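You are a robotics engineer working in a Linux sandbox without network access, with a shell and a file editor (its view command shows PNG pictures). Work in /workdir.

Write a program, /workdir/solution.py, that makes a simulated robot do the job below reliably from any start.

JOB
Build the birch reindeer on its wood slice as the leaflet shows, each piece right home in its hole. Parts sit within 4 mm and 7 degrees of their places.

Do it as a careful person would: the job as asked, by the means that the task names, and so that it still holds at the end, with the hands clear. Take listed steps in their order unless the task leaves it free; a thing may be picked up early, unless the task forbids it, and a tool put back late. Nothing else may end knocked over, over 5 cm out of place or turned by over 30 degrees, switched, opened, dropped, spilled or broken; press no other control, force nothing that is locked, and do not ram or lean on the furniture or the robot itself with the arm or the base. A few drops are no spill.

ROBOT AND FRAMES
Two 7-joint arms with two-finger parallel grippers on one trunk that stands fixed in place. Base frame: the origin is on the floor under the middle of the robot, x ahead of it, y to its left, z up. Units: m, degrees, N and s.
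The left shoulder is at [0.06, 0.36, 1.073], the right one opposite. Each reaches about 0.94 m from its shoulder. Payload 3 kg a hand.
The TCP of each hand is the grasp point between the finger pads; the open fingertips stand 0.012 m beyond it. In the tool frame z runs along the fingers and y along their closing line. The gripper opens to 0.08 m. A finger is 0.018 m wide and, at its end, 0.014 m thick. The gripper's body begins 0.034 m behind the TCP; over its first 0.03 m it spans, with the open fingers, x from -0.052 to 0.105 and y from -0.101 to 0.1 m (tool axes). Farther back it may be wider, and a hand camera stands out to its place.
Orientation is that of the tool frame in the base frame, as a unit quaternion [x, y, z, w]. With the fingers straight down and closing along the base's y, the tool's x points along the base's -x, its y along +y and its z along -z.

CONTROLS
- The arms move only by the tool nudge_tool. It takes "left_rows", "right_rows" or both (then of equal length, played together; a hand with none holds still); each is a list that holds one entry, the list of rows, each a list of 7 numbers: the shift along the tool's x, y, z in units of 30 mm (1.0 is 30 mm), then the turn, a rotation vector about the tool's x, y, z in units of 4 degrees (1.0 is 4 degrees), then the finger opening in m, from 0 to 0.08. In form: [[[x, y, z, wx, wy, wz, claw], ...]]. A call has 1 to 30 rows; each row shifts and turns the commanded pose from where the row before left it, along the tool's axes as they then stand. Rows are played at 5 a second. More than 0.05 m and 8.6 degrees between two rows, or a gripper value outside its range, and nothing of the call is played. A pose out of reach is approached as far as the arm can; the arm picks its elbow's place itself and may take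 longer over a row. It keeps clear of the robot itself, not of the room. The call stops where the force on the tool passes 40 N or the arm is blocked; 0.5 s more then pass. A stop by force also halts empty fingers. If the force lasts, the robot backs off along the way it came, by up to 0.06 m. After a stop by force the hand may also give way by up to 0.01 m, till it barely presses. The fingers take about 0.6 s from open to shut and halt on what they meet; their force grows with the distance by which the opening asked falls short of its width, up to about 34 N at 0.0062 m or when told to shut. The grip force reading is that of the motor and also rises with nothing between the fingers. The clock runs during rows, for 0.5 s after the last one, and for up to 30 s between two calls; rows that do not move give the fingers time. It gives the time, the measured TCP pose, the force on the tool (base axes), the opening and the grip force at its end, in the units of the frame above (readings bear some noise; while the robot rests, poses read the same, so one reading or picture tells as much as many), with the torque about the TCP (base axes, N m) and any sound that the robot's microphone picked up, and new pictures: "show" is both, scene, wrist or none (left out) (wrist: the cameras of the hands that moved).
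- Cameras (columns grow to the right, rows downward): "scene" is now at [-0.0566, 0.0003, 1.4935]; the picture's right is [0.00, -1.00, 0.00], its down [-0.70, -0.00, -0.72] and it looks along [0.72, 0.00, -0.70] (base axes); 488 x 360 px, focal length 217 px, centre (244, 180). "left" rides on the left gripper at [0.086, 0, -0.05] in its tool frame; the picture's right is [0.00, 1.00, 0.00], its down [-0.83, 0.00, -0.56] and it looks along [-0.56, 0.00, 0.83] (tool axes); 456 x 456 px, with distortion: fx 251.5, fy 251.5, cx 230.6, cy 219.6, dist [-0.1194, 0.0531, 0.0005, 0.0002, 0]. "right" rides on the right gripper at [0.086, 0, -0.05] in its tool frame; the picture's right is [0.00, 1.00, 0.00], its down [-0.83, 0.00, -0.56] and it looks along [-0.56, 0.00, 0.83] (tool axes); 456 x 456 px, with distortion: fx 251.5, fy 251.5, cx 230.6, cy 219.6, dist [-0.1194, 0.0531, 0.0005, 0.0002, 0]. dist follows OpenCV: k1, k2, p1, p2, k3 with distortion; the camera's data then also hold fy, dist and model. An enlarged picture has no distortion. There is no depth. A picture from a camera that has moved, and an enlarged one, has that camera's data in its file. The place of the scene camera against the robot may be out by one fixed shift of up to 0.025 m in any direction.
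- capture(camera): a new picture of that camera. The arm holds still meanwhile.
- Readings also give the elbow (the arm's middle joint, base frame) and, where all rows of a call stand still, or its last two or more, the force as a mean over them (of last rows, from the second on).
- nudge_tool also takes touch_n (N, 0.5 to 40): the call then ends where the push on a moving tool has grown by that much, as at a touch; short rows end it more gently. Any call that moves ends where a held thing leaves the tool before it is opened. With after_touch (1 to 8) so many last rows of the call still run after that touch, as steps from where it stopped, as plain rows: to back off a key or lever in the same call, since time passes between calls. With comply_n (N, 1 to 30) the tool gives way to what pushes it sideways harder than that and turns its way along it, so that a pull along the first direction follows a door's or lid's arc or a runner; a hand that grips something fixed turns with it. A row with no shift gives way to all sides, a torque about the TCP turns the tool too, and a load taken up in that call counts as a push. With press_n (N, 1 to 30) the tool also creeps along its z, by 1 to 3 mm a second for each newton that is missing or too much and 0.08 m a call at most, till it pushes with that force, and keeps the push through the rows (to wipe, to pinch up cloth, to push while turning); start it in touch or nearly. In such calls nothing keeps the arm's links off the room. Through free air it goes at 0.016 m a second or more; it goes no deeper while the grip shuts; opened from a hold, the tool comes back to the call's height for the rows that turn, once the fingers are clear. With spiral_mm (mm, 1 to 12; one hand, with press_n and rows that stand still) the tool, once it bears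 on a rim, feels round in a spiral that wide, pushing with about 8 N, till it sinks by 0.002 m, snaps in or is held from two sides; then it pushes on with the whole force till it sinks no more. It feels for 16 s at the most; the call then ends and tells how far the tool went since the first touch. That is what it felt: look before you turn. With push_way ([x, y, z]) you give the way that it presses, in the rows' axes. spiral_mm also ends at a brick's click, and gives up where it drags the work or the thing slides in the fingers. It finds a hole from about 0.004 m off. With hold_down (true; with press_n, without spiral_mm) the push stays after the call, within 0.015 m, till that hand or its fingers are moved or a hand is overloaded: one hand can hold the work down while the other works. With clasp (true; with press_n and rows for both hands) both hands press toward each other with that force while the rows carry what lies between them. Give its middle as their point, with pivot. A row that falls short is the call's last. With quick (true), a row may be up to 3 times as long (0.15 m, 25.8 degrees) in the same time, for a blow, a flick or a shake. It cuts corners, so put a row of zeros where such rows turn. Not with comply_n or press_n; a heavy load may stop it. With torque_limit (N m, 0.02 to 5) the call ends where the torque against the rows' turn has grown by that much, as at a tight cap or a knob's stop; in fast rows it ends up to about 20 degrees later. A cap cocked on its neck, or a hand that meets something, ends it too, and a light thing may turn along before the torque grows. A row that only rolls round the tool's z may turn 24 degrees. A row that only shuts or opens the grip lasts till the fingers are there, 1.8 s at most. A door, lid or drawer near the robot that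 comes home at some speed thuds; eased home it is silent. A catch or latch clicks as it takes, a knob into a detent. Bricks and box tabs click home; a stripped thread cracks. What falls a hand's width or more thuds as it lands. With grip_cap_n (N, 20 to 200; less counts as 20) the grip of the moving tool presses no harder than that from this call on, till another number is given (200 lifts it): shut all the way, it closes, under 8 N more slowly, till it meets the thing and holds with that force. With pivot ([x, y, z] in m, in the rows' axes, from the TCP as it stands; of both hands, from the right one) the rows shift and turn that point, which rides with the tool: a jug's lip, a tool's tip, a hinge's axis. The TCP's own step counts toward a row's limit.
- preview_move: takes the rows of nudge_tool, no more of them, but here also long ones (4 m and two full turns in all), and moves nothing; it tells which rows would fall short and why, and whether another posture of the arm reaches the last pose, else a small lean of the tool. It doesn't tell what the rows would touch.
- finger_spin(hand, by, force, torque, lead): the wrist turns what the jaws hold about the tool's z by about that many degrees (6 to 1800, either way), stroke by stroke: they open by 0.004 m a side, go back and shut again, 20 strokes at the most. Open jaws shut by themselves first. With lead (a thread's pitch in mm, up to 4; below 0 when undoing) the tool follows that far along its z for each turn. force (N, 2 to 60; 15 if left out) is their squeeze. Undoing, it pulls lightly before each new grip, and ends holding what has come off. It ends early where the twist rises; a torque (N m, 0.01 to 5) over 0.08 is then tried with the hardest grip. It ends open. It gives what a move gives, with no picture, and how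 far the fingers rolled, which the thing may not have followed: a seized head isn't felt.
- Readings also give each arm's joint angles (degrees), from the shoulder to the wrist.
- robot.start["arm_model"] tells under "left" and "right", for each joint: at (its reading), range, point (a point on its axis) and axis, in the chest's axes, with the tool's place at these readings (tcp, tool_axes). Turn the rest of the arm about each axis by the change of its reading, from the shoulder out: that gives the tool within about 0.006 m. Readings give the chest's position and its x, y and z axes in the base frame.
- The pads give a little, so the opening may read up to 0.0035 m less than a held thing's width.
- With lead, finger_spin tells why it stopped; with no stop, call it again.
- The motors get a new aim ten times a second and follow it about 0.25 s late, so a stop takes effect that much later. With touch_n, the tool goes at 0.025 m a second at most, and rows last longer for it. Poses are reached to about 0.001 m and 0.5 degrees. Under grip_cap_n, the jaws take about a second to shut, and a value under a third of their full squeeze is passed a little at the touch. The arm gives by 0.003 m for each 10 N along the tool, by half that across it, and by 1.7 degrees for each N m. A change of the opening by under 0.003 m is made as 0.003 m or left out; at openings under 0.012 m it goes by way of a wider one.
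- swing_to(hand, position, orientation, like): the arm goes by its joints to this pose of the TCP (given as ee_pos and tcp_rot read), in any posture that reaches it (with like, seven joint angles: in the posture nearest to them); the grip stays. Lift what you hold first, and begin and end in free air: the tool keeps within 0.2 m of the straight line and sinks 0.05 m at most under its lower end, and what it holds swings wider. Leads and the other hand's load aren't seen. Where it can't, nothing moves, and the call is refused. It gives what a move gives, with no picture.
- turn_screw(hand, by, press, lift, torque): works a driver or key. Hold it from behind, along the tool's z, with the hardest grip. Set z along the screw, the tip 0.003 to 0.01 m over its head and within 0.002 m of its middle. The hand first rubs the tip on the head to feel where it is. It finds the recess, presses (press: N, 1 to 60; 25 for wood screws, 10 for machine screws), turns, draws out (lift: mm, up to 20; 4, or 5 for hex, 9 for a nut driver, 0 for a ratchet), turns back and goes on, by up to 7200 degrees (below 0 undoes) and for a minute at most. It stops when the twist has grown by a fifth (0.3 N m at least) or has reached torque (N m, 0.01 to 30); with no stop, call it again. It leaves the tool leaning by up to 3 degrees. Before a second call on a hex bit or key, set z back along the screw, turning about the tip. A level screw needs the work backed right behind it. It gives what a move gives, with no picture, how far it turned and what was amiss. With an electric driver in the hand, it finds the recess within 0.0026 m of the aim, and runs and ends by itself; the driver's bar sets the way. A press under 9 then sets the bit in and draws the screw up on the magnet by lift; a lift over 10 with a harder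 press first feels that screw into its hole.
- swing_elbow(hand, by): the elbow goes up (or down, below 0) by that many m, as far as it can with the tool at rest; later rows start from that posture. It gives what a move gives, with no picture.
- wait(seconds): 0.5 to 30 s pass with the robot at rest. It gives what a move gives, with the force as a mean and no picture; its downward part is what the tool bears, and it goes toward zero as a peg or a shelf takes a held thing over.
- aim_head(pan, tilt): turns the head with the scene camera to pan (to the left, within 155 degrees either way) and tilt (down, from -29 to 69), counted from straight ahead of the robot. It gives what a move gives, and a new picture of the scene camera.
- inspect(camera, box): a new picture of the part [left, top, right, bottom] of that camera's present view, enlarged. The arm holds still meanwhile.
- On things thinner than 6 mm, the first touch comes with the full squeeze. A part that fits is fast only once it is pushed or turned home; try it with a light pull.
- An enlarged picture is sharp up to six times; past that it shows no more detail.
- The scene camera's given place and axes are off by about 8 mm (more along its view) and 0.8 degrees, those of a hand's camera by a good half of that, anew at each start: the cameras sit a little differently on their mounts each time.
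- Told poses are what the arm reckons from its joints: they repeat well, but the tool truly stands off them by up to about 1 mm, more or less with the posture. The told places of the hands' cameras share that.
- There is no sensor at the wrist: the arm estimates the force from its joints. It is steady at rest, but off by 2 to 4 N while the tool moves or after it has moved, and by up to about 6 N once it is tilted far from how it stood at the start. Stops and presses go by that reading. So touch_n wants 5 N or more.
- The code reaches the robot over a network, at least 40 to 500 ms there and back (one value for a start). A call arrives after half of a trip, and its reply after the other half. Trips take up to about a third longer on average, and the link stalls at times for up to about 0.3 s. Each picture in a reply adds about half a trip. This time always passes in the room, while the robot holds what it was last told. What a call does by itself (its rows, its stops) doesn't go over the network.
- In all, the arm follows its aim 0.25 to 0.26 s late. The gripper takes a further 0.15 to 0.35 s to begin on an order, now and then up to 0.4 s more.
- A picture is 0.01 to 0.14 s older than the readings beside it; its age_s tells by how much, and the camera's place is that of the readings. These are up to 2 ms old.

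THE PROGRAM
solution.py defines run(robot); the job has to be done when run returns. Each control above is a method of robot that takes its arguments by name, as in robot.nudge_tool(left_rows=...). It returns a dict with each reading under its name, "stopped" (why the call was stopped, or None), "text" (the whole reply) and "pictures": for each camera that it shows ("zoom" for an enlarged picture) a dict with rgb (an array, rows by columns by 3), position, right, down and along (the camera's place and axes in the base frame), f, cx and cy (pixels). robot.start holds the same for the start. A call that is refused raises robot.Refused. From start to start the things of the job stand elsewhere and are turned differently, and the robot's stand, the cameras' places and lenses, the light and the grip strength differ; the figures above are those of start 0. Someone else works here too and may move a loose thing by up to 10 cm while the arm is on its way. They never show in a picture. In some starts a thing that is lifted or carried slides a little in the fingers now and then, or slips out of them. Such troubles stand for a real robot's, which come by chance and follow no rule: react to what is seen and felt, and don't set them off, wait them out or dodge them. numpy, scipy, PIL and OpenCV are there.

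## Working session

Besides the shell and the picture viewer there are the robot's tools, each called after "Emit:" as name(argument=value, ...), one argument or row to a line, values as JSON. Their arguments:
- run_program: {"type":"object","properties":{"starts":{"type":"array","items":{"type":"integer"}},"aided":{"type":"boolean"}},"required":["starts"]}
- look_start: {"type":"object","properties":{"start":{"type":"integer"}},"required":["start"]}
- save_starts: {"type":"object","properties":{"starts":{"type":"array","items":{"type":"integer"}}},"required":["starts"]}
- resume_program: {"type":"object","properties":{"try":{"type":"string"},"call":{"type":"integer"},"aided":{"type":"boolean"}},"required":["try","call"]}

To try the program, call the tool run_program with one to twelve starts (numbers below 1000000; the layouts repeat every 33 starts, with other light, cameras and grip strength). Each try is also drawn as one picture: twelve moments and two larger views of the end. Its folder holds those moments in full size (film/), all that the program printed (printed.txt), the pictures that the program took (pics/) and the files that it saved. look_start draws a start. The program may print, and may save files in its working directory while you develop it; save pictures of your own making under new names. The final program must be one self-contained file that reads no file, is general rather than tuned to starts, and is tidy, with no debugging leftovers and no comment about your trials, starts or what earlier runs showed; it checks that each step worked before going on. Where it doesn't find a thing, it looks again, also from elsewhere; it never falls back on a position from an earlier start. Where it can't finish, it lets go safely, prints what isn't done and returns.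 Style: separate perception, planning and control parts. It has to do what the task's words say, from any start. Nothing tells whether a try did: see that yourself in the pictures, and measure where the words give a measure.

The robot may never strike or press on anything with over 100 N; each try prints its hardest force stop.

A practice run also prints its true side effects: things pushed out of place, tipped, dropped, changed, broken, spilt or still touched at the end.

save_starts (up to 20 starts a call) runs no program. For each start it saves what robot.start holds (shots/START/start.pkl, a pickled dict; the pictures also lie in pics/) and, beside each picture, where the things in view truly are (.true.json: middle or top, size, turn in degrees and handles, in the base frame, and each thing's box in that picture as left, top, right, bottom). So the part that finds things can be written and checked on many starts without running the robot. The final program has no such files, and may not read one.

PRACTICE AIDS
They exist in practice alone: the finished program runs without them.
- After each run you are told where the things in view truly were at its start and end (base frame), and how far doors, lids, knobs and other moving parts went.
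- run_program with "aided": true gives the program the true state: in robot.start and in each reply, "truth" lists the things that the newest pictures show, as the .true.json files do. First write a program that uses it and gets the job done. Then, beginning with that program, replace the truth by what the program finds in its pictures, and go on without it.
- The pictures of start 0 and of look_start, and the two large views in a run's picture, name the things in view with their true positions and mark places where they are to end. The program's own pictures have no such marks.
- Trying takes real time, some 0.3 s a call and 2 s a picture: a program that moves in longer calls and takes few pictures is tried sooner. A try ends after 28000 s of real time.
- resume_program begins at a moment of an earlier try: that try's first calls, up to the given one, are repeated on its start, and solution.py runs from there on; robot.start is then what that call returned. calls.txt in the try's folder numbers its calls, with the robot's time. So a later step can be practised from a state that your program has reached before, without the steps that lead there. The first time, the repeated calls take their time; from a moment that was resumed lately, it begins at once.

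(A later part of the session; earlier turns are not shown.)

```bash
cd /workdir && cat src/20_models.py
```

```text
# ======================================================================================
# Models of the kit and of the gripper (sizes in mm)
#
# A part's z points out of the hole that it sits in, and a log's x the way the reindeer faces.
# An edge is an array of samples: a point, the tangent there, and the way to its dark side, if any.
# ======================================================================================

PALE, BARK, RED, DARK, NOT_TABLE = range(5)
DOWN = frame(np.diag([-1.0, 1.0, -1.0]))
SPINS = [turn(Z, a) for a in range(0, 360, 15)]
FULLY_OPEN = 0.08
FINGER_CORNERS = np.array([(9, 9.6), (6.6, 12.4)]) * MM        # x and z of the fingertip's outline
SKIM, CLOSE_SKIM = 2.3 * MM, 1.0 * MM                         # how far over the table it takes a low thing, and a flat one
PUSH_GAP = 5 * MM                                             # how far behind a thing the fingers come down to push it
LONGEST_LEVER = 42                                            # held farther from its middle, a log droops in the fingers
SLICE_HEIGHT = 24 * MM
LEG_HOLES = [(42, 11), (42, -11), (-42, 11), (-42, -11)]


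def at_mm(x=0.0, y=0.0, z=0.0):
    return shift(x * MM, y * MM, z * MM)


def circle(centre, radius, axis=Z, count=36, dark=False):
    u = unit(np.cross(axis, Y if abs(axis[1]) < 0.9 else X))
    t = np.linspace(0, 2 * np.pi, count, endpoint=False)[:, None]
    out = np.cos(t) * u + np.sin(t) * np.cross(axis, u)
    return np.stack([(np.array(centre) + radius * out) * MM, np.cross(axis, out), -out * dark], 1)


def segment(a, b, count, dark=(0, 0, 0)):
    a, b = np.array(a, float), np.array(b, float)
    points = a + (np.arange(count)[:, None] + 0.7) / (count + 0.4) * (b - a)
    return np.stack([points * MM, np.tile(unit(b - a), (count, 1)), np.tile(dark, (count, 1))], 1)


def slot(x, y, length, width):
    middle = np.array([x, y, 0])
    corners = [middle + (i * width / 2, j * length / 2, 0) for i, j in ((1, 1), (-1, 1), (-1, -1), (1, -1))]
    return np.concatenate([segment(a, b, 5, unit(middle - (a + b) / 2))
                           for a, b in zip(corners, corners[1:] + corners[:1])])


def draped(edge, radius):
    """An edge drawn in plan, laid onto the top of a log of this radius."""
    y = edge[:, 0, 1]
    z = np.sqrt((radius * MM) ** 2 - y ** 2)
    edge[:, 0, 2] = z
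    edge[:, 1:, 2] = -edge[:, 1:, 1] * (y / z)[:, None]
    return edge


def placed_edge(pose, edge):
    edge = edge @ pose[:3, :3].T
    edge[:, 0] += pose[:3, 3]
    return edge


def log_edges(radius, length, flat):
    half = np.sqrt(radius ** 2 - flat ** 2)
    edges = []
    for s in (1, -1):
        end = circle((s * length / 2, 0, 0), radius, X, 48)
        edges += [end[end[:, 0, 2] > -flat * MM],
                  segment((s * length / 2, -half, -flat), (s * length / 2, half, -flat), 12),
                  segment((-length / 2, s * half, -flat), (length / 2, s * half, -flat), 16)]
    return edges


def box_edges(solid, spacing=2.0):
    corners = np.array(list(itertools.product(*zip(solid.low, solid.high))))
    return [segment(apply(solid.pose, a) / MM, apply(solid.pose, b) / MM, int(np.linalg.norm(b - a) / MM / spacing) + 1)
            for a, b in itertools.combinations(corners, 2) if np.count_nonzero(a != b) == 1]


def silhouette(solid, eye):
    """The edge along which the eye's rays graze a round solid."""
    across, r = solid.local(eye) / MM * solid.round_axes, solid.radius / MM
    distance = max(np.linalg.norm(across), r * 1.01)
    centre, breadth = unit(across) * r * r / distance, r * np.sqrt(1 - (r / distance) ** 2)
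    if solid.round_axes.all():
        return placed_edge(solid.pose, circle(centre, breadth, unit(across), 48))
    axis = 1 - solid.round_axes
    side = breadth * np.cross(axis, unit(across))
    a, b = axis * solid.low / MM + centre, axis * solid.high / MM + centre
    count = int(np.clip(np.linalg.norm(b - a) / 1.2, 12, 36))
    edge = np.concatenate([segment(a + s * side, b + s * side, count) for s in (1, -1)])
    return placed_edge(solid.pose, edge[(edge[:, 0] >= solid.low - 1e-6).all(1)])


@dataclass(eq=False)
class Grip:
    """Where the tool stands in a part's frame, how wide the part is there, and how much it is disliked."""
    pose: np.ndarray
    width: float
    cost: float = 0.0
    rough: bool = False     # the part may turn as the fingers shut, and then be thinner

    @property
    def opening(self):
        """How far the fingers open to come and to go."""
        return min(self.width + 12 * MM, FULLY_OPEN)


def grips_at(points, width, tilts, ways=(0,), heading=0):
    """Grips at points (x, z, cost) that close along y and are tilted about that line."""
    return [Grip(turn(Z, heading) @ at_mm(x, 0, z) @ turn(Y, sign * tilt) @ turn(Z, way) @ DOWN, width * MM, cost + 0.012 * tilt)
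            for x, z, cost in points for tilt in tilts for sign in ((1, -1) if tilt % 180 else (1,)) for way in ways]


def skimming(height, lean, skim):
    """The tool over a point that is so high above the table, leaning towards x, its fingertips no lower than the skim."""
    sine, cosine = abs(np.sin(np.radians(lean))), np.cos(np.radians(lean))
    back = ((FINGER_CORNERS @ (sine, cosine)).max() + skim - height) / cosine
    return turn(Y, lean) @ shift(z=max(0.0, back)) @ DOWN


def grips_lying(rest, z, width, leans, skim=SKIM):
    """Grips at a point on the axis of a part that has fallen into a rest along x."""
    point = apply(rest, z * MM * Z)
    return [Grip(inverse(rest) @ shift(*point) @ skimming(point[2], lean, skim) @ turn(Z, way), width * MM, 2.5)
            for lean in leans for way in (0, 180)]


@dataclass(eq=False)
class Kind:
    """All that is known beforehand about one kind of thing."""
    name: str
    colour: int
    solids: list
    rests: list                                       # poses on a table at z = 0, the usual one first
    edges: list = field(default_factory=list)
    rounded: list = field(default_factory=list)       # solids whose silhouette shows
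    spots: list = field(default_factory=list)         # dark marks
    spins: bool = False                               # it is the same all round its z
    twins: list = field(default_factory=list)         # other turns that leave it the same
    grips: list = field(default_factory=list)
    entry: float = 0.0                                # how far it travels from its hole's mouth to home
    hole_x: float = 0.0                               # where along x it is plugged together
    count: int = 1
    propped: int = 0                                  # in so many of the first rests it is in a block, or balanced

    def __post_init__(self):
        self.firm_rests = self.rests[self.propped:]
        self.points = np.concatenate([s.surface(4 * MM) for s in self.solids])
        self.tip = np.array([self.hole_x, 0, self.points[:, 2].min()])
        self.size = np.linalg.norm(self.points, axis=1).max()
        self.symmetries = np.array([twin @ spin for twin in [np.eye(4)] + self.twins
                                    for spin in (SPINS if self.spins else SPINS[:1])])

    def distance(self, points):
        return np.min([s.distance(points) for s in self.solids], 0)

    def apart(self, a, b):
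        """How far the shape at one pose lies from the shape at another, at the most."""
        marks = np.array([self.points[:, 2].min() * Z, self.points[:, 2].max() * Z]) if self.spins else self.points[::7]
        return np.linalg.norm(apply(a, marks) - apply(b, marks), axis=1).max()

    def tidied(self, pose):
        """The same placing with its y level, for a kind that is the same all round."""
        return pose @ turn(Z, heading(pose[2, :2])) if self.spins and abs(pose[2, 2]) < 0.99 else pose

    def aligned(self, pose, other):
        """The same placing, turned as much like another as this kind's symmetry allows."""
        if not self.spins:
            return pose
        axis = pose[:3, 2] * (-1 if self.twins and pose[:3, 2] @ other[:3, 2] < 0 else 1)
        return frame((swing(other[:3, 2], axis) @ other)[:3, :3], pose[:3, 3])

    def at_rest(self, pose, ground):
        """The rest on level ground that is next to a pose; None if there is none near it."""
        rests = sorted(self.rests, key=lambda rest: abs(pose[2, 3] - ground - rest[2, 3]))
        for rest, twin in itertools.product(rests, self.symmetries[::len(SPINS) // 2 if self.spins else 1]):
            change = pose @ twin @ inverse(rest)
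            if angle_between(change[:3, 2], Z) < 12 and abs(pose[2, 3] - ground - rest[2, 3]) < 5 * MM:
                return shift(*pose[:2, 3], ground) @ turn(Z, heading(change[:3, 0])) @ rest
        return None

    def outline(self, pose, eye):
        """The edges that can be seen from the eye, in the part's own frame."""
        eye = apply(inverse(pose), eye)
        edge = np.concatenate(self.edges + [silhouette(s, eye) for s in self.rounded])
        return edge[(self.distance(edge[:, 0]) > -0.25 * MM) & ~hidden(eye, edge[:, 0], self.solids)]


def peg_kind(name, radius, length, rests, entry, count):
    half = length / 2
    shank, lying = rod(radius, 2 - half, half - 2), at_mm(z=radius) @ turn(Y, 90)
    return Kind(name, PALE, [shank, rod(radius - 2, -half, half)], [*rests, at_mm(z=half), lying],
                [circle((0, 0, s * z), r, count=24) for s in (1, -1) for z, r in ((half, radius - 2), (half - 2, radius))],
                [shank], spins=True, twins=[turn(Y, 180)], entry=entry * MM, count=count, propped=2 * len(rests),
                grips=grips_at([(0, half - 21, 0), (0, half - 11, 0.7), (0, half - 5, 1.2)], 2 * radius, range(0, 91, 15))
                + grips_lying(lying, half - 13, 2 * radius, (0, 15, 30, 45))
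                + [grip for z in np.arange(0, half - 18, 7) for grip in grips_lying(lying, z, 2 * radius, (-20, 0, 20))])


def log_kind(name, radius, length, flat, features, spots, entry, hole_x=0, knobs=()):
    trunk, half = log(radius, length, flat), length / 2
    farthest = min(half - 12, LONGEST_LEVER)
    places = [(f * farthest, 5, 1.5 * f * f) for f in np.linspace(-1, 1, 7)]
    grips = grips_at(places, 2 * radius, (0, 10, 20, 30, 45, 60), (0, 180))
    grips += [Grip(turn(X, roll) @ grip.pose, grip.width, grip.cost + 1.5) for roll in (12, -12)
              for grip in grips_at([(x, 8, cost) for x, _, cost in places], 2 * radius, (0, 15, 35), (0, 180))]
    grips += grips_at([(s * farthest, 0, 2) for s in (1, -1)], 2 * radius, (90, 120, 150, 180), (0, 180))
    if length * MM < FULLY_OPEN:
        grips += grips_at([(0, 6, 1.2)], length, (0, 15, 30, 45, 90, 135, 180), (0, 180), heading=90)
    return Kind(name, PALE, [trunk, *knobs],
                [at_mm(z=flat), at_mm(z=radius) @ turn(X, 180), at_mm(z=half) @ turn(Y, 90), at_mm(z=half) @ turn(Y, -90)],
                log_edges(radius, length, flat) + features, [trunk, *knobs], spots,
                grips=grips, entry=entry * MM, hole_x=hole_x * MM)


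def pin_kind(name, colour, radius, length):
    head, shank = ball(radius), rod(2.5, 2 - length, 0)
    lying = at_mm(z=radius) @ turn(Y, np.degrees(np.arccos((radius - 2.4) / (length - 2))))
    return Kind(name, colour, [head, shank, rod(1.3, -length, 0)], [at_mm(z=length), at_mm(z=radius) @ turn(Y, 180), lying],
                [circle((0, 0, -length), 1.25, count=12), circle((0, 0, 2 - length), 2.5, count=12)], [head, shank],
                spins=True, entry=(length - radius) * MM, propped=2,
                grips=grips_at([(0, 6, 0)], 2 * radius, range(0, 91, 10))
                + grips_lying(lying, 3, 2 * radius, (-40, -20, 0, 15, 30, 45)))


def antler_kind():
    def bar(a, b, width):
        along = np.array([b[0] - a[0], 0, b[1] - a[1]])
        return box((-width / 2, -2, 0), (width / 2, 2, np.linalg.norm(along))).at(at_mm(a[0], 0, a[1]) @ swing(Z, along))

    solids = [box((-4, -2, -14), (4, 2, 0)), box((-2.7, -0.9, -16), (2.7, 0.9, -13)), bar((0, 0), (22.2, 54.6), 6.9),
              bar((7.5, 16.3), (33.3, 23.8), 5.5), bar((14.5, 34.2), (37.7, 41.9), 5.5), bar((8.3, 24), (1.8, 49.1), 5.5)]
    grips = grips_at([(10, 28, 0), (13, 37, 0.3), (19, 47, 0.8), (3, 42, 1.0), (29, 39, 1.2), (25, 21, 1.2)],
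                     4, (0, 15, 30, 45, 60, 90), (0, 180))
    grips += grips_at([(0, -7, 0.5)], 4, (90, 120, 150, 180), (0, 180))
    lying = [at_mm(z=2) @ turn(Y, 90) @ turn(Z, side) for side in (90, -90)]
    grips += [grip for rest in lying for grip in grips_lying(rest, -8, 8, (-25, 0), CLOSE_SKIM)]
    return Kind("antler", DARK, solids, [at_mm(z=20.5), *lying], [edge for s in solids for edge in box_edges(s)],
                grips=grips, entry=14.5 * MM, count=2, propped=1)


SLICE = Kind("slice", NOT_TABLE, [rod(78, -SLICE_HEIGHT / MM, 0)], [shift(z=SLICE_HEIGHT)],
             [circle((0, 0, 0), 78, count=60)] + [circle((x, y, 0), 6.2, count=24, dark=True) for x, y in LEG_HOLES],
             spots=[(x, y, 0) for x, y in LEG_HOLES])
LEG = peg_kind("leg", 6, 85, rests=[at_mm(z=48.5)], entry=14, count=4)
NECK = peg_kind("neck", 8, 60, rests=[], entry=18, count=1)
BODY = log_kind("body", 26, 135, 17,
                [draped(circle((44, 0, 0), 8.15, dark=True), 26), draped(circle((-54, 0, 0), 2.65, count=20, dark=True), 26)]
                + [circle((x, y, -17), 6.2, count=12, dark=True) for x, y in LEG_HOLES],
                [(44, 0, 26), (-54, 0, 26)], entry=12)
HEAD = log_kind("head", 20, 72, 14,
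                [draped(slot(-14, y, 8.4, 4.4), 20) for y in (7.5, -7.5)]
                + [circle((36, 0, 0), 2.65, X, 20, dark=True), circle((-14, 0, -14), 8.15, dark=True)],
                [(-14, 6, 19), (-14, -6, 19), (12, 14, 15), (12, -14, 15), (-14, 0, -14)], entry=14, hole_x=-14,
                knobs=[ball(3).at(at_mm(12, y, 13.4)) for y in (13.4, -13.4)])
COLLAR = Kind("collar", RED, [rod(14.8, -6.8, 6.8)], [at_mm(z=7), at_mm(z=15) @ turn(Y, 90)],
              [circle((0, 0, z), r) for z in (6.8, -6.8) for r in (14.75, 9.2)], [rod(14.9, -6.5, 6.5)],
              spins=True, twins=[turn(Y, 180)], entry=42 * MM,
              grips=grips_at([(0, 10.5, 0)], 30, (0, 15, 30, 45)) + grips_at([(0, 0, 1)], 30, (45, 90)))
TAIL = pin_kind("tail", PALE, 11, 29.5)
NOSE = pin_kind("nose", RED, 10, 26.5)
ANTLER = antler_kind()
LEG_BLOCK = Kind("leg block", NOT_TABLE, [box((-75, -47.5, -20), (75, 47.5, 0))], [at_mm(z=20)])
ANTLER_BLOCK = Kind("antler block", NOT_TABLE, [box((-25, -88, -20), (25, 88, 0))], [at_mm(z=20)])
BLOCKS = {LEG: LEG_BLOCK, ANTLER: ANTLER_BLOCK}
PEGS, LOGS, PINS = (LEG, NECK), (BODY, HEAD), (TAIL, NOSE)
KINDS = [SLICE, LEG_BLOCK, ANTLER_BLOCK, BODY, HEAD, LEG, NECK, TAIL, COLLAR, NOSE, ANTLER]


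@dataclass(eq=False)
class Thing:
    kind: Kind
    pose: np.ndarray

    @property
    def position(self):
        return self.pose[:3, 3]

    @property
    def solids(self):
        return [s.at(self.pose) for s in self.kind.solids]

    @property
    def points(self):
        return apply(self.pose, self.kind.points)

    @property
    def tip(self):
        return apply(self.pose, self.kind.tip)

    @property
    def mouth(self):
        """For a part in its seat: where its tip was as it began to enter."""
        return self.tip + self.kind.entry * self.pose[:3, 2]

    @property
    def on_its_ball(self):
        return self.kind in PINS and self.pose[2, 2] < -0.9

    def at(self, pose):
        return Thing(self.kind, pose @ self.pose)


def centred(load, grip):
    """A part in the tool frame, after the fingers have drawn it to their middle and turned a peg along their pads."""
    pinched, axis = apply(load.pose, grip.pose[:3, 3] * ((0, 0, 1) if load.kind.spins else 1)), load.pose[:3, 2]
    turning = swing(axis, axis * (1, 0, 1)) if load.kind in PEGS else np.eye(4)
    return load.at(shift(*pinched * (1, 0, 1)) @ turning @ shift(*-pinched))


def joined(things):
    """Things that are plugged together as one thing, in the first one's frame."""
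    parts = [t.at(inverse(things[0].pose)) for t in things]
    edges = []
    for part in parts:
        edge = placed_edge(part.pose, np.concatenate(part.kind.edges))
        room = np.min([s.distance(edge[:, 0]) for p in parts if p is not part for s in p.solids] + [np.ones(len(edge))], 0)
        edges.append(edge[room > 0.6 * MM])
    return Thing(Kind(things[0].kind.name, PALE, [s for p in parts for s in p.solids], [], edges,
                      [s.at(p.pose) for p in parts for s in p.kind.rounded]), things[0].pose)


@dataclass(eq=False)
class Seat:
    """Where a part belongs in its parent's frame, and which of the built parts show where that is."""
    kind: Kind
    parent: Kind
    pose: np.ndarray
    guides: tuple
    snug: bool = False      # a small plug, with little more than a millimetre of lead-in
    sag: np.ndarray = field(default_factory=lambda: np.eye(4))      # how it settles in the joints' play


SEATS = [*[Seat(LEG, SLICE, at_mm(x, y, 28.5), (SLICE, LEG)) for x, y in LEG_HOLES],
         Seat(BODY, SLICE, at_mm(z=76), (SLICE, LEG)),
         Seat(NECK, BODY, at_mm(44, 0, 38), (BODY,)),
         Seat(TAIL, BODY, at_mm(-54, 0, 37.5), (BODY, NECK), True),
         Seat(COLLAR, BODY, at_mm(44, 0, 33), (BODY, NECK)),
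         Seat(HEAD, BODY, at_mm(58, 0, 68), (BODY, NECK), sag=at_mm(5, 0, -2) @ turn(Y, 10)),
         *[Seat(ANTLER, HEAD, at_mm(-14, 7.5 * side, 20) @ turn(Z, 90 * side), (HEAD,), True) for side in (1, -1)],
         Seat(NOSE, HEAD, at_mm(46) @ turn(Y, 90), (HEAD,), True)]


PALM = [box((-20, -101, -60), (20, 101, -34)), box((-31, -101, -115), (31, 101, -58)),
        box((-52, -35, -90), (-28, 35, -45)), rod(48, -200, -100), box((-40, -40, -165), (88, 40, -115))]
CAMERA_HOUSING = [box((73, -14, -85), (108, 14, -49)), box((20, -14, -100), (90, 14, -62))]
CAMERA_MOUNT = frame(np.array([[0, -0.8271, -0.5621], [1, 0, 0], [0, -0.5621, 0.8271]]), (0.086, 0, -0.05))


def finger_solids(opening):
    """The fingers in the tool frame; the pad's far corners are cut off."""
    w = opening / MM / 2
    finger = [*[box((-x, w, -10), (x, w + 14, z)) for x, z in FINGER_CORNERS / MM],
              box((-10.5, w + 4, -36), (10.5, w + 27, -20)), box((-10, w + 3, -20), (10, w + 20, -9))]
    return finger + [s.at(turn(Z, 180)) for s in finger]


@functools.cache
def gripper_hulls(opening):
    return [Hull(finger_solids(opening), 5 * MM), Hull(PALM, 12 * MM), Hull(CAMERA_HOUSING, 12 * MM)]


def room_around(hulls, points, enough):
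    return min(hull.clearance(points, enough) for hull in hulls)


def fits(kind, grip):
    """Whether the gripper can come to a grip and shut on it without touching the part elsewhere."""
    points = apply(inverse(grip.pose), kind.points)
    coming = np.concatenate([points + back * MM * Z for back in (0, 15, 30, 45)])
    return (room_around(gripper_hulls(grip.width + 4 * MM), points, 5 * MM) > 1.5 * MM
            and room_around(gripper_hulls(grip.opening), coming, 5 * MM) > 3 * MM)


@functools.cache
def usable_grips(kind):
    return [grip for grip in kind.grips if fits(kind, grip)]


def rough_grips(part):
    """Grips from above at all headings, that do no more than get hold of a part as it lies."""
    kind, points, grips = part.kind, part.points, []
    middle = part.tip - 3 * MM * Z if part.on_its_ball else part.position if kind.spins else points.mean(0)
    height, skim = middle[2] - points[:, 2].min(), CLOSE_SKIM if kind is ANTLER else SKIM
    places = (0, 12, -12, 24, -24) if kind in PEGS and abs(part.pose[2, 2]) < 0.3 else (0,)
    for along, towards, lean in itertools.product(places, range(0, 360, 15), (-48, -35, -18, 0, 18, 35, 48)):
        tool = shift(*middle + along * MM * part.pose[:3, 2]) @ turn(Z, towards) @ skimming(height, lean, skim)
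        x, y, z = apply(inverse(tool), points).T
        between = y[(np.abs(x) < 13 * MM) & (z < 13 * MM)]
        width = round(np.ptp(between), 3)
        pose = inverse(part.pose) @ tool @ shift(y=between.min() + width / 2)
        if width < (35 if along else 70) * MM:
            grips.append(Grip(pose, width, width / (25 * MM) + abs(lean) / 40, rough=True))
    return [grip for grip in grips if fits(kind, grip)]


def pushing_grips(part, way):
    """Ways to set nearly shut fingers just behind a part, so as to push it in a level direction."""
    rear, grips = part.position + ((part.points - part.position) @ way).min() * way, []
    for aside, back, spin in itertools.product((0, 20, -20, 35, -35), (0, 25), range(0, 360, 90)):
        tool = (shift(*rear) @ turn(Z, heading(way)) @ at_mm(-(26 if spin % 180 else 10.5), 0, 12) @ shift(-PUSH_GAP)
                @ turn(X, aside) @ turn(Y, -back) @ turn(Z, spin) @ DOWN)
        grips.append(Grip(inverse(part.pose) @ tool, 0.0, rough=True))
    return [grip for grip in grips if fits(part.kind, grip)]


@functools.cache
def passing_costs(kind):
    """For each two grips on a part: how tight it is for one hand to give by one and the other to take by the other."""
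    grips = usable_grips(kind)
    shapes = [apply(g.pose, np.concatenate([hull.points for hull in gripper_hulls(g.opening)])) for g in grips]
    room = np.zeros((len(grips), len(grips)))
    for (i, a), (j, b) in itertools.combinations(enumerate(grips), 2):
        if angle_between(a.pose[:3, 2], b.pose[:3, 2]) > 85 and gap(a.pose, b.pose)[0] > 22 * MM:
            room[i, j] = room[j, i] = room_around(gripper_hulls(a.opening), apply(inverse(a.pose), shapes[j]), 20 * MM)
    return np.where(room > 5 * MM, 2 * (1 - room / (20 * MM)) ** 2, np.inf)
```

```bash
cd /workdir && cat src/35_edges.py; sed -n 296,314p src/60_job.py; cat dev/rec2.py
```

```text
# ---------- one thing, by its edges ----------

@dataclass
class Leeway:
    """How far a thing may be from its expected pose: along and about three axes, in mm and degrees."""
    shifts: tuple
    turns: tuple
    axes: np.ndarray = field(default_factory=lambda: np.eye(3))

    @property
    def sigma(self):
        return np.r_[np.array(self.shifts) * MM, np.radians(self.turns)]

    def about(self, pose):
        return Leeway(self.shifts, self.turns, pose[:3, :3])

    def strayed(self, guess, pose):
        turned = Rotation.from_matrix(pose[:3, :3] @ guess[:3, :3].T).as_rotvec()
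        return np.r_[(pose[:3, 3] - guess[:3, 3]) @ self.axes, turned @ self.axes]


UNTUNED_LEEWAY = Leeway((6, 6, 5), (0.8, 0.8, 4))
STANDING_LEEWAY = Leeway((5, 5, 0.7), (0.8, 0.8, 6))
FALLEN_LEEWAY = Leeway((5, 5, 2.5), (7, 7, 8))
SHANK_LEEWAY = Leeway((0.4, 0.4, 0.4), (3, 3, 4))
GUIDE_LEEWAY = Leeway((3, 3, 0.4), (0.25, 0.25, 3))
WOBBLE_LEEWAY = Leeway((2.5, 2.5, 1.5), (3, 2, 4))              # of the head on its neck, in its own axes
LOAD_LEEWAY = Leeway((3, 0.4, 3), (0.8, 5, 1.2))                # in the tool's axes
ROLLED_LEEWAY = Leeway((3, 0.4, 3), (3, 5, 3))                  # of a pin that was taken up lying
SLID_LEEWAY = Leeway((6, 0.4, 6), (2.5, 7, 2.5))
PASSING_LEEWAY = Leeway((0.8, 1.2, 0.8), (0.6, 0.7, 0.8))
SEATED_LEEWAY = Leeway((1.5, 1.5, 4), (1.2, 1.2, 4))            # in the seat's axes
STILL_LEEWAY = Leeway((0.4, 0.4, 0.4), (0.2, 0.2, 0.2))         # of what has not moved
ARMS_LEEWAY = Leeway((1.5, 1.5, 1.5), (0.25, 0.25, 0.25))       # between what the two arms reckon


@dataclass
class Sighting:
    pose: np.ndarray
    support: float          # the share of its visible edges that the pictures bear out
    samples: int            # how many edge samples were visible

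    @property
    def evidence(self):
        """For choosing between poses that show more and less of a thing."""
        return self.samples * (self.support - 0.4)

    def out_of(self, expected):
        """The same, counted against at least so many samples: slipping out of sight bears nothing out."""
        samples = max(self.samples, expected)
        return Sighting(self.pose, self.support * (self.samples + 4) / (samples + 4), samples)


class EdgeFinder:
    """Compares the edges of known shapes with one view."""

    def __init__(self, view, blockers):
        self.view = view
        self.blockers = [s.grown(0.7 * MM) for s in view.hand_solids + blockers]

    def image(self):
        return cv2.GaussianBlur(self.view.image, (0, 0), 0.7)

    def visible_edge(self, kind, pose):
        edge = placed_edge(pose, kind.outline(pose, self.view.eye))
        pixels, _ = self.view.project(edge[:, 0])
        ends, _ = self.view.project(edge[:, 0] + 0.1 * MM * unit(edge[:, 1]))
        length, inside = np.linalg.norm(ends - pixels, axis=1), self.view.inside(pixels, 4)
        return edge[inside & (length > 0.15 * length[inside].max(initial=0))
                    & ~hidden(self.view.eye, edge[:, 0], self.blockers, 0)]

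    def in_picture(self, edge):
        """Pixels, pixel sizes and normals of edge samples; a normal points away from the dark side."""
        pixels, depth = self.view.project(edge[:, 0])
        normal = unit(self.view.project(edge[:, 0] + 0.1 * MM * edge[:, 1])[0] - pixels)[:, ::-1] * [1, -1]
        darker = self.view.project(edge[:, 0] + 0.1 * MM * edge[:, 2])[0] - pixels
        return pixels, depth / self.view.focal, normal * np.where((normal * darker).sum(1) > 0, -1, 1)[:, None]

    def slopes(self, edge, pivot, axes):
        """How far each edge sample moves across itself as the thing shifts, and turns about the pivot."""
        pixels, _, normal = self.in_picture(edge)
        rays = (pixels - self.view.centre) / self.view.focal
        across = np.c_[normal, -(normal * rays).sum(1)] @ self.view.camera[:3, :3].T
        return np.c_[across @ axes, np.cross(edge[:, 0] - pivot, across) @ axes]

    def nearest_edges(self, pixels, normal, signed, reach):
        """For each sample, the offset along its normal to the likeliest edge, and that edge's strength."""
        stride = max(1.0, reach / 12)
        steps = np.arange(-int(reach / stride) - 5, int(reach / stride) + 6) * stride
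        profile = 0
        for side in (-2.0, 0.0, 2.0):
            at = pixels[:, None] + steps[:, None] * normal[:, None] + side * (normal[:, ::-1] * [1, -1])[:, None]
            profile = profile + cv2.remap(self.image, at.astype(np.float32), None, cv2.INTER_LINEAR,
                                          borderMode=cv2.BORDER_REPLICATE) / 3
        slope = ndimage.gaussian_filter1d(profile, 1.2, axis=1, order=1)
        relative = slope / (ndimage.uniform_filter1d(profile, 9, axis=1) + 8)
        light = relative.mean(-1)
        tint = np.linalg.norm(relative - light[..., None], axis=-1)
        strength = np.where(signed[:, None], np.maximum(light, 0), np.hypot(light, 2.5 * tint))
        peak = (strength >= ndimage.maximum_filter1d(strength, 3, axis=1)) & (np.abs(steps) <= reach)
        merit = np.sqrt(np.minimum(strength, 0.25)) * np.exp(-0.5 * (steps / (0.8 * reach)) ** 2) * peak
        best, rows = np.clip(merit.argmax(1), 3, len(steps) - 4), np.arange(len(pixels))
        near = best[:, None] + np.arange(-3, 4)
        rise = (slope[rows[:, None], near] * unit(slope[rows, best])[:, None]).sum(-1)
        rise = np.maximum(rise - 0.55 * rise.max(1, keepdims=True), 0) + 1e-9
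        return (rise * steps[near]).sum(1) / rise.sum(1), strength[rows, best] * (merit.max(1) > 0)

    def matches(self, kind, pose, axes, reach):
        """A row for each visible edge sample: its slopes, the way to its match, how clear that is, the pixel size."""
        edge = self.visible_edge(kind, pose)
        if not len(edge):
            return np.zeros((0, 9))
        pixels, size, normal = self.in_picture(edge)
        offset, strength = self.nearest_edges(pixels, normal, edge[:, 2].any(1), max(4.0, reach / size.mean()))
        return np.c_[self.slopes(edge, pose[:3, 3], axes), offset * size, ramp(strength, 0.008, 0.03), size]

    def colours(self, kind, pose):
        """What the picture shows where the main body of a thing would be seen."""
        body = kind.solids[0].at(pose)
        points = body.surface(3 * MM)
        points = points[~hidden(self.view.eye, points, self.blockers + [body])]
        pixels, _ = self.view.project(points)
        u, v = (pixels[self.view.inside(pixels)] + 0.5).astype(int).T
        return self.image[v, u]

    def rater(self, kind, guess):
        """A function that tells, for poses near the guess, how well each edge sample lies on a strong edge."""
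        edge = spread(self.visible_edge(kind, guess), 130)
        if not len(edge):
            return lambda poses: np.zeros((len(poses), 0))
        _, size, normal = self.in_picture(edge)
        blur = max(1.0, 0.6 * MM / size.mean())
        logs = np.log(cv2.GaussianBlur(self.image, (0, 0), blur) + 8)
        logs = 2.5 * logs - 1.5 * logs.mean(-1, keepdims=True)
        dv, du = np.gradient(logs * blur, axis=(0, 1))
        tensor = np.stack([(du * du).mean(-1), 2 * (du * dv).mean(-1), (dv * dv).mean(-1)], -1)
        form = np.c_[normal[:, 0] ** 2, normal[:, 0] * normal[:, 1], normal[:, 1] ** 2]
        local = apply(inverse(guess), edge[:, 0])

        def rate(poses):
            pixels, _ = self.view.project(local @ poses[:, :3, :3].transpose(0, 2, 1) + poses[:, None, :3, 3])
            u, v = np.clip(pixels + 0.5, 0, np.array(self.image.shape[1::-1]) - 1).astype(int).transpose(2, 0, 1)
            there = tensor[v, u]
            across, whole = (there * form).sum(-1), there[..., 0] + there[..., 2]
            return np.maximum(2 * across / (whole + 1e-9) - 1, 0) ** 2 * np.sqrt(whole / (whole + 0.07 ** 2))

        return rate


def pull(rows, reach, strayed, sigma):
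    """The step that brings matched edge samples onto their edges, against the prior. Doubtful matches count less."""
    slopes, (wanted, found, size) = rows[:, :-3], rows[:, -3:].T
    scale, step = np.maximum(reach / 3.5, 0.6 * size), np.zeros(len(sigma))
    for _ in range(5):
        weight = found / (1 + ((wanted - slopes @ step) / scale) ** 2) ** 1.5 / edge_noise(size) ** 2
        step = np.linalg.solve(slopes.T @ (weight[:, None] * slopes) + np.diag(sigma ** -2),
                               slopes.T @ (weight * wanted) - strayed / sigma ** 2)
    return step


def fit(finders, kind, pose, guess, leeway):
    """Pulls a pose onto the nearest edges of the views, held back by the guess and its leeway."""
    for reach in np.array((1.6, 1.1, 0.7, 0.5, 0.5)) * MM:
        rows = np.concatenate([finder.matches(kind, pose, leeway.axes, reach) for finder in finders])
        step = pull(rows, reach, leeway.strayed(guess, pose), leeway.sigma)
        pose = nudged(pose, step[None], leeway.axes)[0]
    wanted, found, size = rows[:, 6:].T
    miss = np.abs(wanted - rows[:, :6] @ step) / np.maximum(0.25 * MM, size)
    return Sighting(pose, np.sum(found * (1 - ramp(miss, 0.7, 1.3))) / (len(rows) + 4), len(rows))


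def fit_together(own, errors, subjects):
    """Refines the poses of things that both hands see, along with the error, for each of the other hand's views, in
    where that hand reckons it is. Each subject is a thing, its leeway, and what may hide it. Gives poses and errors."""
    poses, others, errors = [thing.pose for thing, _, _ in subjects], list(errors), np.array(list(errors.values()))
    sigma = np.concatenate([leeway.sigma for _, leeway, _ in subjects] + [ARMS_LEEWAY.sigma[:3] / 2] * len(others))
    for reach in np.array((1.1, 1.1, 0.7, 0.5, 0.5)) * MM:
        views, blocks = [own] + [view.shifted(error) for view, error in zip(others, errors)], []
        for (k, (thing, leeway, blockers)), (j, view) in itertools.product(enumerate(subjects), enumerate(views)):
            rows = EdgeFinder(view, blockers).matches(thing.kind, poses[k], leeway.axes, reach)
            blocks.append(np.c_[np.kron(np.eye(len(subjects))[k], rows[:, :6]),
                                np.kron(np.eye(len(views))[j, 1:], -rows[:, :3] @ leeway.axes.T), rows[:, 6:]])
        strayed = [leeway.strayed(thing.pose, pose) for (thing, leeway, _), pose in zip(subjects, poses)]
        step = pull(np.concatenate(blocks), reach, np.concatenate(strayed + list(errors)), sigma)
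        poses = [nudged(poses[k], step[None, 6 * k:6 * k + 6], leeway.axes)[0] for k, (_, leeway, _) in enumerate(subjects)]
        errors = errors + step[6 * len(subjects):].reshape(-1, 3)
    return poses, dict(zip(others, errors))


def edge_noise(pixel_size):
    return np.hypot(0.3 * MM, 0.6 * pixel_size)


def likely_poses(finders, kind, guess, leeway, count):
    """A few distinct poses within the leeway whose edges lie on strong edges of the views."""
    raters = [finder.rater(kind, guess) for finder in finders]
    random, sigma = np.random.default_rng(0), leeway.sigma

    def ranked(steps):
        rates = np.concatenate([rate(nudged(guess, steps, leeway.axes)) for rate in raters], 1)
        return steps[np.argsort(0.004 * ((steps / sigma) ** 2).sum(1) - rates.sum(1) / max(1, rates.shape[1]))]

    steps = random.normal(size=(2500, 6)) * sigma
    fine = np.minimum(sigma, np.r_[[1.2 * MM] * 3, [1.5 * MM / kind.size] * 3])
    for scale in (1.0, 0.5):
        steps = ranked(steps)[:60]
        steps = np.concatenate([steps, np.repeat(steps, 12, 0) + random.normal(size=(720, 6)) * fine * scale])
    chosen = []
    for pose in nudged(guess, ranked(steps), leeway.axes):
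        if len(chosen) < count and all(kind.apart(pose, other) > 2.5 * MM for other in chosen):
            chosen.append(pose)
    return chosen


def measure(finders, kind, guess, leeway):
    """The best sighting of a thing of this kind near the guess."""
    expected = int(0.75 * sum(len(finder.visible_edge(kind, guess)) for finder in finders))
    starts = [guess] + likely_poses(finders, kind, guess, leeway, 3)
    sightings = [fit(finders, kind, start, guess, leeway).out_of(expected) for start in starts]
    seen = max(sightings, key=lambda s: s.support - 0.004 * kind.apart(s.pose, guess) / MM)
    if kind.colour == RED:
        red = redness(np.concatenate([finder.colours(kind, seen.pose) for finder in finders]))
        seen.support *= ramp((red.sum() + 1) / (len(red) + 1), 0.15, 0.45)
    return seen


def measure_turned(finders, kind, guess, leeway, axis):
    """The same for a thing that may have been turned by any angle about the z of a frame."""
    seen = measure(finders, kind, guess, leeway)
    if seen.support > 0.55:
        return seen
    others = [measure(finders, kind, axis @ turn(Z, a) @ inverse(axis) @ guess, leeway) for a in range(9, 360, 9)]
    return max([seen] + others, key=lambda s: s.support - 0.0003 * gap(s.pose, guess)[1])


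def measure_strayed(finders, kind, guess, leeway):
    """The same for a standing thing that may be well beyond its leeway: tries again from around the guess, and
    in turn from the best place so far with another heading."""
    seen = measure(finders, kind, guess, leeway)
    steps = np.random.default_rng(0).normal(size=(16, 6)) * leeway.sigma * (1.5, 1.5, 1.5, 0, 0, 2.5)
    for k, start in enumerate(nudged(guess, steps)):
        if seen.support < 0.7:
            start = start if k % 2 else frame(start[:3, :3], seen.pose[:3, 3])
            seen = max(seen, measure(finders, kind, start, leeway), key=lambda s: s.support)
    return seen


def pin_pose(finders, kind, guess, ground):
    """Finds a pin's ball near a guess, and then the way that its shank points, which has to suit the ball's height."""
    head = kind.solids[:1]
    centre = measure(finders, Kind(kind.name, kind.colour, head, [], rounded=head, spins=True), guess, FALLEN_LEEWAY).pose[:3, 3]

    def merit(rest):
        pose = frame(rest[:3, :3], centre)
        seen = fit(finders, kind, pose, pose, SHANK_LEEWAY)
        return seen.evidence - 30 * ramp(abs(centre[2] - ground - rest[2, 3]), 4 * MM, 10 * MM), seen.pose

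    rests = kind.rests[:2] + [turn(Z, angle) @ kind.rests[2] for angle in range(0, 360, 6)]
    return max(map(merit, rests), key=lambda m: m[0])[1]


def measure_loose(finders, thing, ground):
    """The best sighting of a loose thing that wide views have shown. They may have mistaken its one end for the
    other, and of a pin they show no more than the ball."""
    kind, middle = thing.kind, 17 if thing.kind is ANTLER else 0
    guesses = [pin_pose(finders, kind, thing.pose, ground) if kind in PINS else thing.pose]
    guesses += [] if kind.spins else [thing.pose @ at_mm(middle) @ turn(Z, 180) @ at_mm(-middle)]
    resting = [pose for guess in guesses if (pose := kind.at_rest(guess, ground)) is not None]
    sightings = [measure(finders, kind, pose, STANDING_LEEWAY) for pose in resting]
    if max([s.support for s in sightings], default=0) < 0.65:
        for guess in guesses:
            seen = measure(finders, kind, guess, FALLEN_LEEWAY)
            sightings.append(replace(seen, support=seen.support - 0.06 * bool(resting)))
    return max(sightings, key=lambda s: s.support)


def measure_held(finders, thing, tool, leeway):
    """The best sighting of a thing in a tool's fingers. It takes a view from the side to tell that it has sunk or
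    swung there, and only its ends tell that a peg has slid along itself."""
    kind, seen = thing.kind, measure(finders, thing.kind, thing.pose, leeway)
    if seen.support < (0.6 if len(finders) > 1 else 0.35):
        sinking = unit(tool[2, 1] * tool[:3, 1] - Z)
        guesses = [tool @ turn(Y, angle) @ inverse(tool) @ thing.pose for angle in (0, 15, -15, 30, -30, 45, -45)]
        guesses += [moved(thing.pose, depth * MM * sinking) for depth in (9, 18)]
        slid = max((measure(finders, kind, pose, SLID_LEEWAY.about(tool)) for pose in guesses), key=lambda s: s.evidence)
        seen = slid if slid.support > seen.support + 0.08 and slid.evidence > seen.evidence else seen
    if kind in PEGS:
        guesses = [seen.pose @ at_mm(z=along) for along in range(-30, 31, 3)]
        slid = max((fit(finders, kind, pose, pose, leeway) for pose in guesses), key=lambda s: s.evidence)
        seen = slid if slid.evidence > seen.evidence + 8 else seen
    return seen


def uncertainty(finders, thing, leeway, point):
    """How far off a point of a thing would be at the most, if it were measured in these views."""
    knowledge = np.diag(leeway.sigma ** -2)
    for finder in finders:
        edge = finder.visible_edge(thing.kind, thing.pose)
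        slopes = finder.slopes(edge, point, leeway.axes) / edge_noise(finder.in_picture(edge)[1])[:, None]
        knowledge += slopes.T @ slopes / 16
    variance = np.linalg.inv(knowledge)
    return np.sqrt(np.trace(variance[:3, :3]) + np.trace(variance[3:, 3:]) * (15 * MM) ** 2)


def calibrate(views, sightings):
    """The camera's mount and the slice's pose that best explain where each view saw the slice, and the misfit."""
    marks = np.array(SLICE.spots + [(0, 60, 0), (0, -60, 0)]) * MM
    seen = [apply(inverse(view.camera), apply(sighting.pose, marks)) for view, sighting in zip(views, sightings)]
    level = frame(turn(Z, heading(sightings[0].pose[:3, 0]))[:3, :3], sightings[0].pose[:3, 3])

    def unpack(x):
        return twisted(CAMERA_MOUNT, x[:6]), twisted(level, np.r_[x[6:9], 0, 0, x[9]])

    def errors(x):
        mount, pose = unpack(x)
        expected = [apply(inverse(view.tool @ mount), apply(pose, marks)) for view in views]
        misses = [e[:, :2] - s[:, :2] / s[:, 2:] * e[:, 2:] for e, s in zip(expected, seen)]
        return np.r_[np.ravel(misses) / (0.3 * MM), x[:3] / (5 * MM), x[3:6] / np.radians(0.6)]

    solution = least_squares(errors, np.zeros(10), x_scale=MM, loss="soft_l1")
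    return *unpack(solution.x), 0.3 * MM * np.sqrt(np.mean(solution.fun[:-6] ** 2))

    def verify(self, part, views):
        """Corrects the pose of a loose part by close views of it. It has to be there still in the last."""
        world, kind = self.world, part.kind
        finders = [EdgeFinder(view, world.blockers([part])) for view in views]
        seen = measure_loose(finders, part, world.ground_under(part.position))
        if seen.support < LEAST_SUPPORT:
            world.refuted.append(part)
        latest = fit(finders[-1:], kind, seen.pose, seen.pose, STILL_LEEWAY)
        if seen.support < LEAST_SUPPORT or (latest.samples > 15 and latest.support < 0.35):
            raise Trouble(f"the {kind.name} is not where it was")
        part.pose = kind.tidied(seen.pose)

    # ---------- one step of the leaflet ----------

    def lay_out(self):
        """Decides which way the reindeer faces, and moves out what it would hem in."""
        world = self.world
        world.slice.pose, hemmed_in = plan_facing(world)


# ---- development only ----
import pickle, time, traceback, sys
np.set_printoptions(precision=2, suppress=True, linewidth=200)
class Rec:
    def __init__(s, robot):
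        s._r = robot; s.start = robot.start; s.Refused = robot.Refused; s.calls = [('start', {}, s._slim(robot.start))]; s.t = 0; s.pics = 0; s.truth = []
    def _slim(s, r):
        o = {k: v for k, v in r.items() if k not in ('pictures',)}
        o['pictures'] = {c: {**{k: v for k, v in p.items() if k != 'rgb'}, 'png': cv2.imencode('.jpg', p['rgb'][..., ::-1], [cv2.IMWRITE_JPEG_QUALITY, 97, cv2.IMWRITE_JPEG_SAMPLING_FACTOR, cv2.IMWRITE_JPEG_SAMPLING_FACTOR_444])[1]} for c, p in (r.get('pictures') or {}).items()}
        return o
    def __getattr__(s, n):
        f = getattr(s._r, n)
        def g(**kw):
            r = f(**kw); s.calls.append((n, kw, s._slim(r))); s.t = r.get('t', s.t); s.pics += n == 'inspect'
            if r.get('truth'): s.truth = r['truth']
            extra = [l for l in r['text'].split('\n') if any(w in l for w in ('stopped', 'sound', 'heard', 'reach', 'thud', 'click', 'block', 'clear of'))]
            if extra: log('   !!', len(s.calls) - 1, [l[:200] for l in extra])
            return r
        return g
REC = None; LOG = []; MEAS = []
def log(*a): LOG.append(f'{REC.t:6.1f} ' + ' '.join(str(x) for x in a))
_print = print
def print(*a): log('>>', *a); _print(f'[{REC.t:.0f}]', *a)
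def _wrap(owner, name, fmt):
    f = owner[name] if isinstance(owner, dict) else getattr(owner, name)
    def g(*a, **k):
        t0 = time.process_time(); r = f(*a, **k); m = fmt(r, *a, **k)
        if m: log(name, m, f'({time.process_time() - t0:.1f}s)' if time.process_time() - t0 > 1.5 else '')
        return r
    owner.__setitem__(name, g) if isinstance(owner, dict) else setattr(owner, name, g)
def _lw(l): return next((n[:-7] for n, v in globals().items() if n.endswith('_LEEWAY') and v.shifts == l.shifts and v.turns == l.turns), '?')
QUIET = [0]
def _m(r, finders, kind, guess, leeway):
    if sys._getframe(2).f_code.co_name in ('measure_turned', '<listcomp>') and sys._getframe(2).f_locals.get('seen') is not None and r.support < sys._getframe(2).f_locals['seen'].support + 0.05 and 'axis' in sys._getframe(2).f_locals: return
    d = np.r_[(r.pose[:3, 3] - guess[:3, 3]) @ leeway.axes / MM, np.degrees(Rotation.from_matrix(r.pose[:3, :3] @ guess[:3, :3].T).as_rotvec()) @ leeway.axes]
    MEAS.append(dict(t=REC.t, name=kind.name, lw=_lw(leeway), guess=guess, pose=r.pose, support=r.support, axes=leeway.axes, kind=kind.name if kind in KINDS else [kind.solids, kind.edges, kind.rounded] and None,
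                     views=[dict(pic=f.view.pic if hasattr(f.view, 'pic') else PICS.get(id(f.view.image)), tool=f.view.tool, mount=f.view.mount, dots=f.view.project(f.visible_edge(kind, r.pose)[:, 0])[0].astype('f4'),
                                 blockers=[(b.low, b.high, b.pose, b.round_axes, b.radius) for b in f.blockers] if kind in KINDS else None) for f in finders]))
    return f'#{len(MEAS) - 1} {kind.name} {_lw(leeway)} x{len(finders)} sup {r.support:.2f} n{r.samples} d {d[:3].round(1)} {d[3:].round(1)}'
PICS = {}; KEEP = []
def _p(r, *a): PICS[id(r.image)] = len(REC.calls) - 1
G = globals()
_wrap(G, 'measure', _m); _wrap(Rig, 'picture', _p)
_wrap(G, 'calibrate', lambda r, *a: f'{(difference(CAMERA_MOUNT, r[0]) * np.r_[[1e3] * 3, [57.3] * 3])} slice {r[1][:3, 3] * 1e3} {heading(r[1][:3, 0]):.1f} rms {r[2] * 1e3:.2f}')
def _tr(t): return 'NONE' if not np.isfinite(t.cost) else f"{t.hand.name} {t.cost:.1f} tilt {angle_between(t.tool[:3, 2], -Z):.0f} grip {t.grip.pose[:3, 3] * 1e3} " + 'P' * len(t.passes) + ('SR'[t.grip.rough] if t.stopover is not None else '') + ('' if t.push is None else f' push {t.push * 1e3}')
_wrap(G, 'plan_fetch', lambda r, w, seat: f'{seat.kind.name} {_tr(r[1])}')
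_wrap(G, 'plan_facing', lambda r, w: f'{heading(r[0][:3, 0]):.0f} {[t.kind.name for t in r[1]]}')
_wrap(G, 'plan_rescue', lambda r, w, part: f'{part.kind.name} {_tr(r)}')
_wrap(Builder, 'line_up', lambda r, b, h, seat: ('NO WITNESS' if r is None else f'arm err {(r * 1e3).round(1)}') + f' tip {h.load.tip * 1e3} mouth {b.world.place_of(seat).mouth * 1e3}')
_wrap(Builder, 'side_views', lambda r, b, h, *a: f'eye-tip {[((v.eye - h.held.tip) * 1e3).round() for v in r]}')
_wrap(G, 'plan_peek', lambda r, w, h, seat, gate: f'{(r - gate)[:3, 3] * 1e3} tilt {angle_between(r[:3, 2], -Z):.0f}')
_wrap(G, 'plan_review', lambda r, w, h: f'{[((t @ CAMERA_MOUNT)[:3, 3] - w.slice.position).round(2) for t in r]}')
_wrap(Survey, 'find', lambda r, s, *a: ' '.join(f'{t.kind.name}{(t.position * 1e3).round().astype(int)}{heading(t.pose[:3, 0]):.0f}' + ('' if t.pose[2, 2] > 0.99 else '!') for t in r))
GOAL = [None, None]
def _s(r, rig, hand, goal, point, *a, **k): GOAL[:] = goal, point; return f'miss {(apply(hand.tool @ inverse(goal), point) - point) * 1e3} {gap(goal, hand.tool)[1]:.2f}'
_wrap(Rig, 'home_in', _s)
def _g(r, rig, hand, goal, stride, *a, **k):
    if stride < 1.4 * MM: return f'at {((apply(hand.tool @ inverse(GOAL[0]), GOAL[1]) - GOAL[1]) * 1e3).round(1)} lag {((hand.tool - rig.aim[hand])[:3, 3] * 1e3).round(1)} F {REC.calls[-1][2][hand.name + "_ft_force"]} w {hand.opening * 1e3:.1f}'
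_wrap(Rig, 'glide', _g)
_wrap(Builder, 'take', lambda r, b, hand, *a: f'width {hand.opening * 1e3:.1f}')
_wrap(Builder, 'check', lambda r, b, seat, v: f'{seat.kind.name} ' + ('GONE' if r is None else f'proud {r[0] * 1e3:.1f} twist {r[1]:.1f}'))
_wrap(Builder, 'slide_in', lambda r, *a: str(r))
_wrap(Builder, 'has_entered', lambda r, b, hand, seat, *a: f'{r} {(hand.held.tip - b.world.place_of(seat).mouth) @ b.world.place_of(seat).pose[:3, :3] * 1e3}')
WORLDS = []
def _w(r, b, *a):
    w = b.world; WORLDS.append(dict(t=REC.t, table=w.table, clutter=w.clutter.astype('f4'), things=[(t.kind.name, t.pose) for t in w.things()], mounts=[h.mount for h in w.hands]))
_wrap(Builder, 'find_parts', _w)
STATES = []
def _t(t): return t and (t.kind.name, t.pose)
def snapshot(b, why):
    w = b.world
    STATES.append(dict(why=why, t=REC.t, call=len(REC.calls) - 1, table=w.table, extent=w.extent, slice=_t(w.slice), built={SEATS.index(s): _t(t) for s, t in w.built.items()}, loose=[_t(t) for t in w.loose], clutter=w.clutter, foreign=w.foreign, refuted=[_t(t) for t in w.refuted], shunned=list(w.shunned),
                       hands=[dict(tool=h.tool, joints=h.joints, opening=h.opening, mount=h.mount, load=_t(h.load), origin=_t(h.origin), aim=b.rig.aim[h], claw=b.rig.claw[h]) for h in w.hands]))
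def restore(b, s):
    K = {k.name: k for k in KINDS}; T = lambda t: t and Thing(K[t[0]], t[1]); w = b.world
    w.table, w.slice, w.built, w.loose, w.clutter, w.foreign = s['table'], T(s['slice']), {SEATS[i]: T(t) for i, t in s['built'].items()}, [T(t) for t in s['loose']], s['clutter'], s['foreign']
    for h, d in zip(w.hands, s['hands']):
        h.tool, h.joints, h.opening, h.mount, h.load, h.origin, b.rig.aim[h], b.rig.claw[h] = d['tool'], d['joints'], d['opening'], d['mount'], T(d['load']), T(d['origin']), d['aim'], d['claw']
    f = np.concatenate([t.points[:, :2] for t in w.things()]); w.extent = s.get('extent', np.array([f.min(0), f.max(0)]))
    b.prepared = True; w.refuted = [T(t) for t in s.get('refuted', [])]; w.shunned = s.get('shunned', [])
def _before(name):
    f = getattr(Builder, name)
    def g(b, *a):
        why = name + ''.join(' ' + x.kind.name for x in a if isinstance(x, Seat)); snapshot(b, why); log(f'-- S{len(STATES) - 1} call {len(REC.calls) - 1}', why); return f(b, *a)
    setattr(Builder, name, g)
for _n in ('add', 'lay_out', 'put_in', 'approve', 'take_stock', 'pass_on', 'put_down', 'correct'): _before(_n)
RESUME = None
_init = Builder.__init__
def _i(b, robot):
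    if RESUME: robot.start = {**RESUME[0], **{k: v for k, v in robot.start.items() if k != 'pictures'}}
    _init(b, robot)
    if RESUME: restore(b, RESUME[1])
Builder.__init__ = _i
_run = run
def run(robot):
    global REC
    REC = Rec(robot); t0 = time.time()
    try: _run(REC)
    except Exception: print(traceback.format_exc()[-1500:])
    finally:
        _print(f'real {time.time() - t0:.0f}s cpu {time.process_time():.0f}s calls {len(REC.calls)} pics {REC.pics}')
        open('log.txt', 'w').write('\n'.join(LOG)); pickle.dump(REC.calls, open('calls.pkl', 'wb')); pickle.dump((MEAS, WORLDS), open('meas.pkl', 'wb')); pickle.dump(STATES, open('states.pkl', 'wb'))
```

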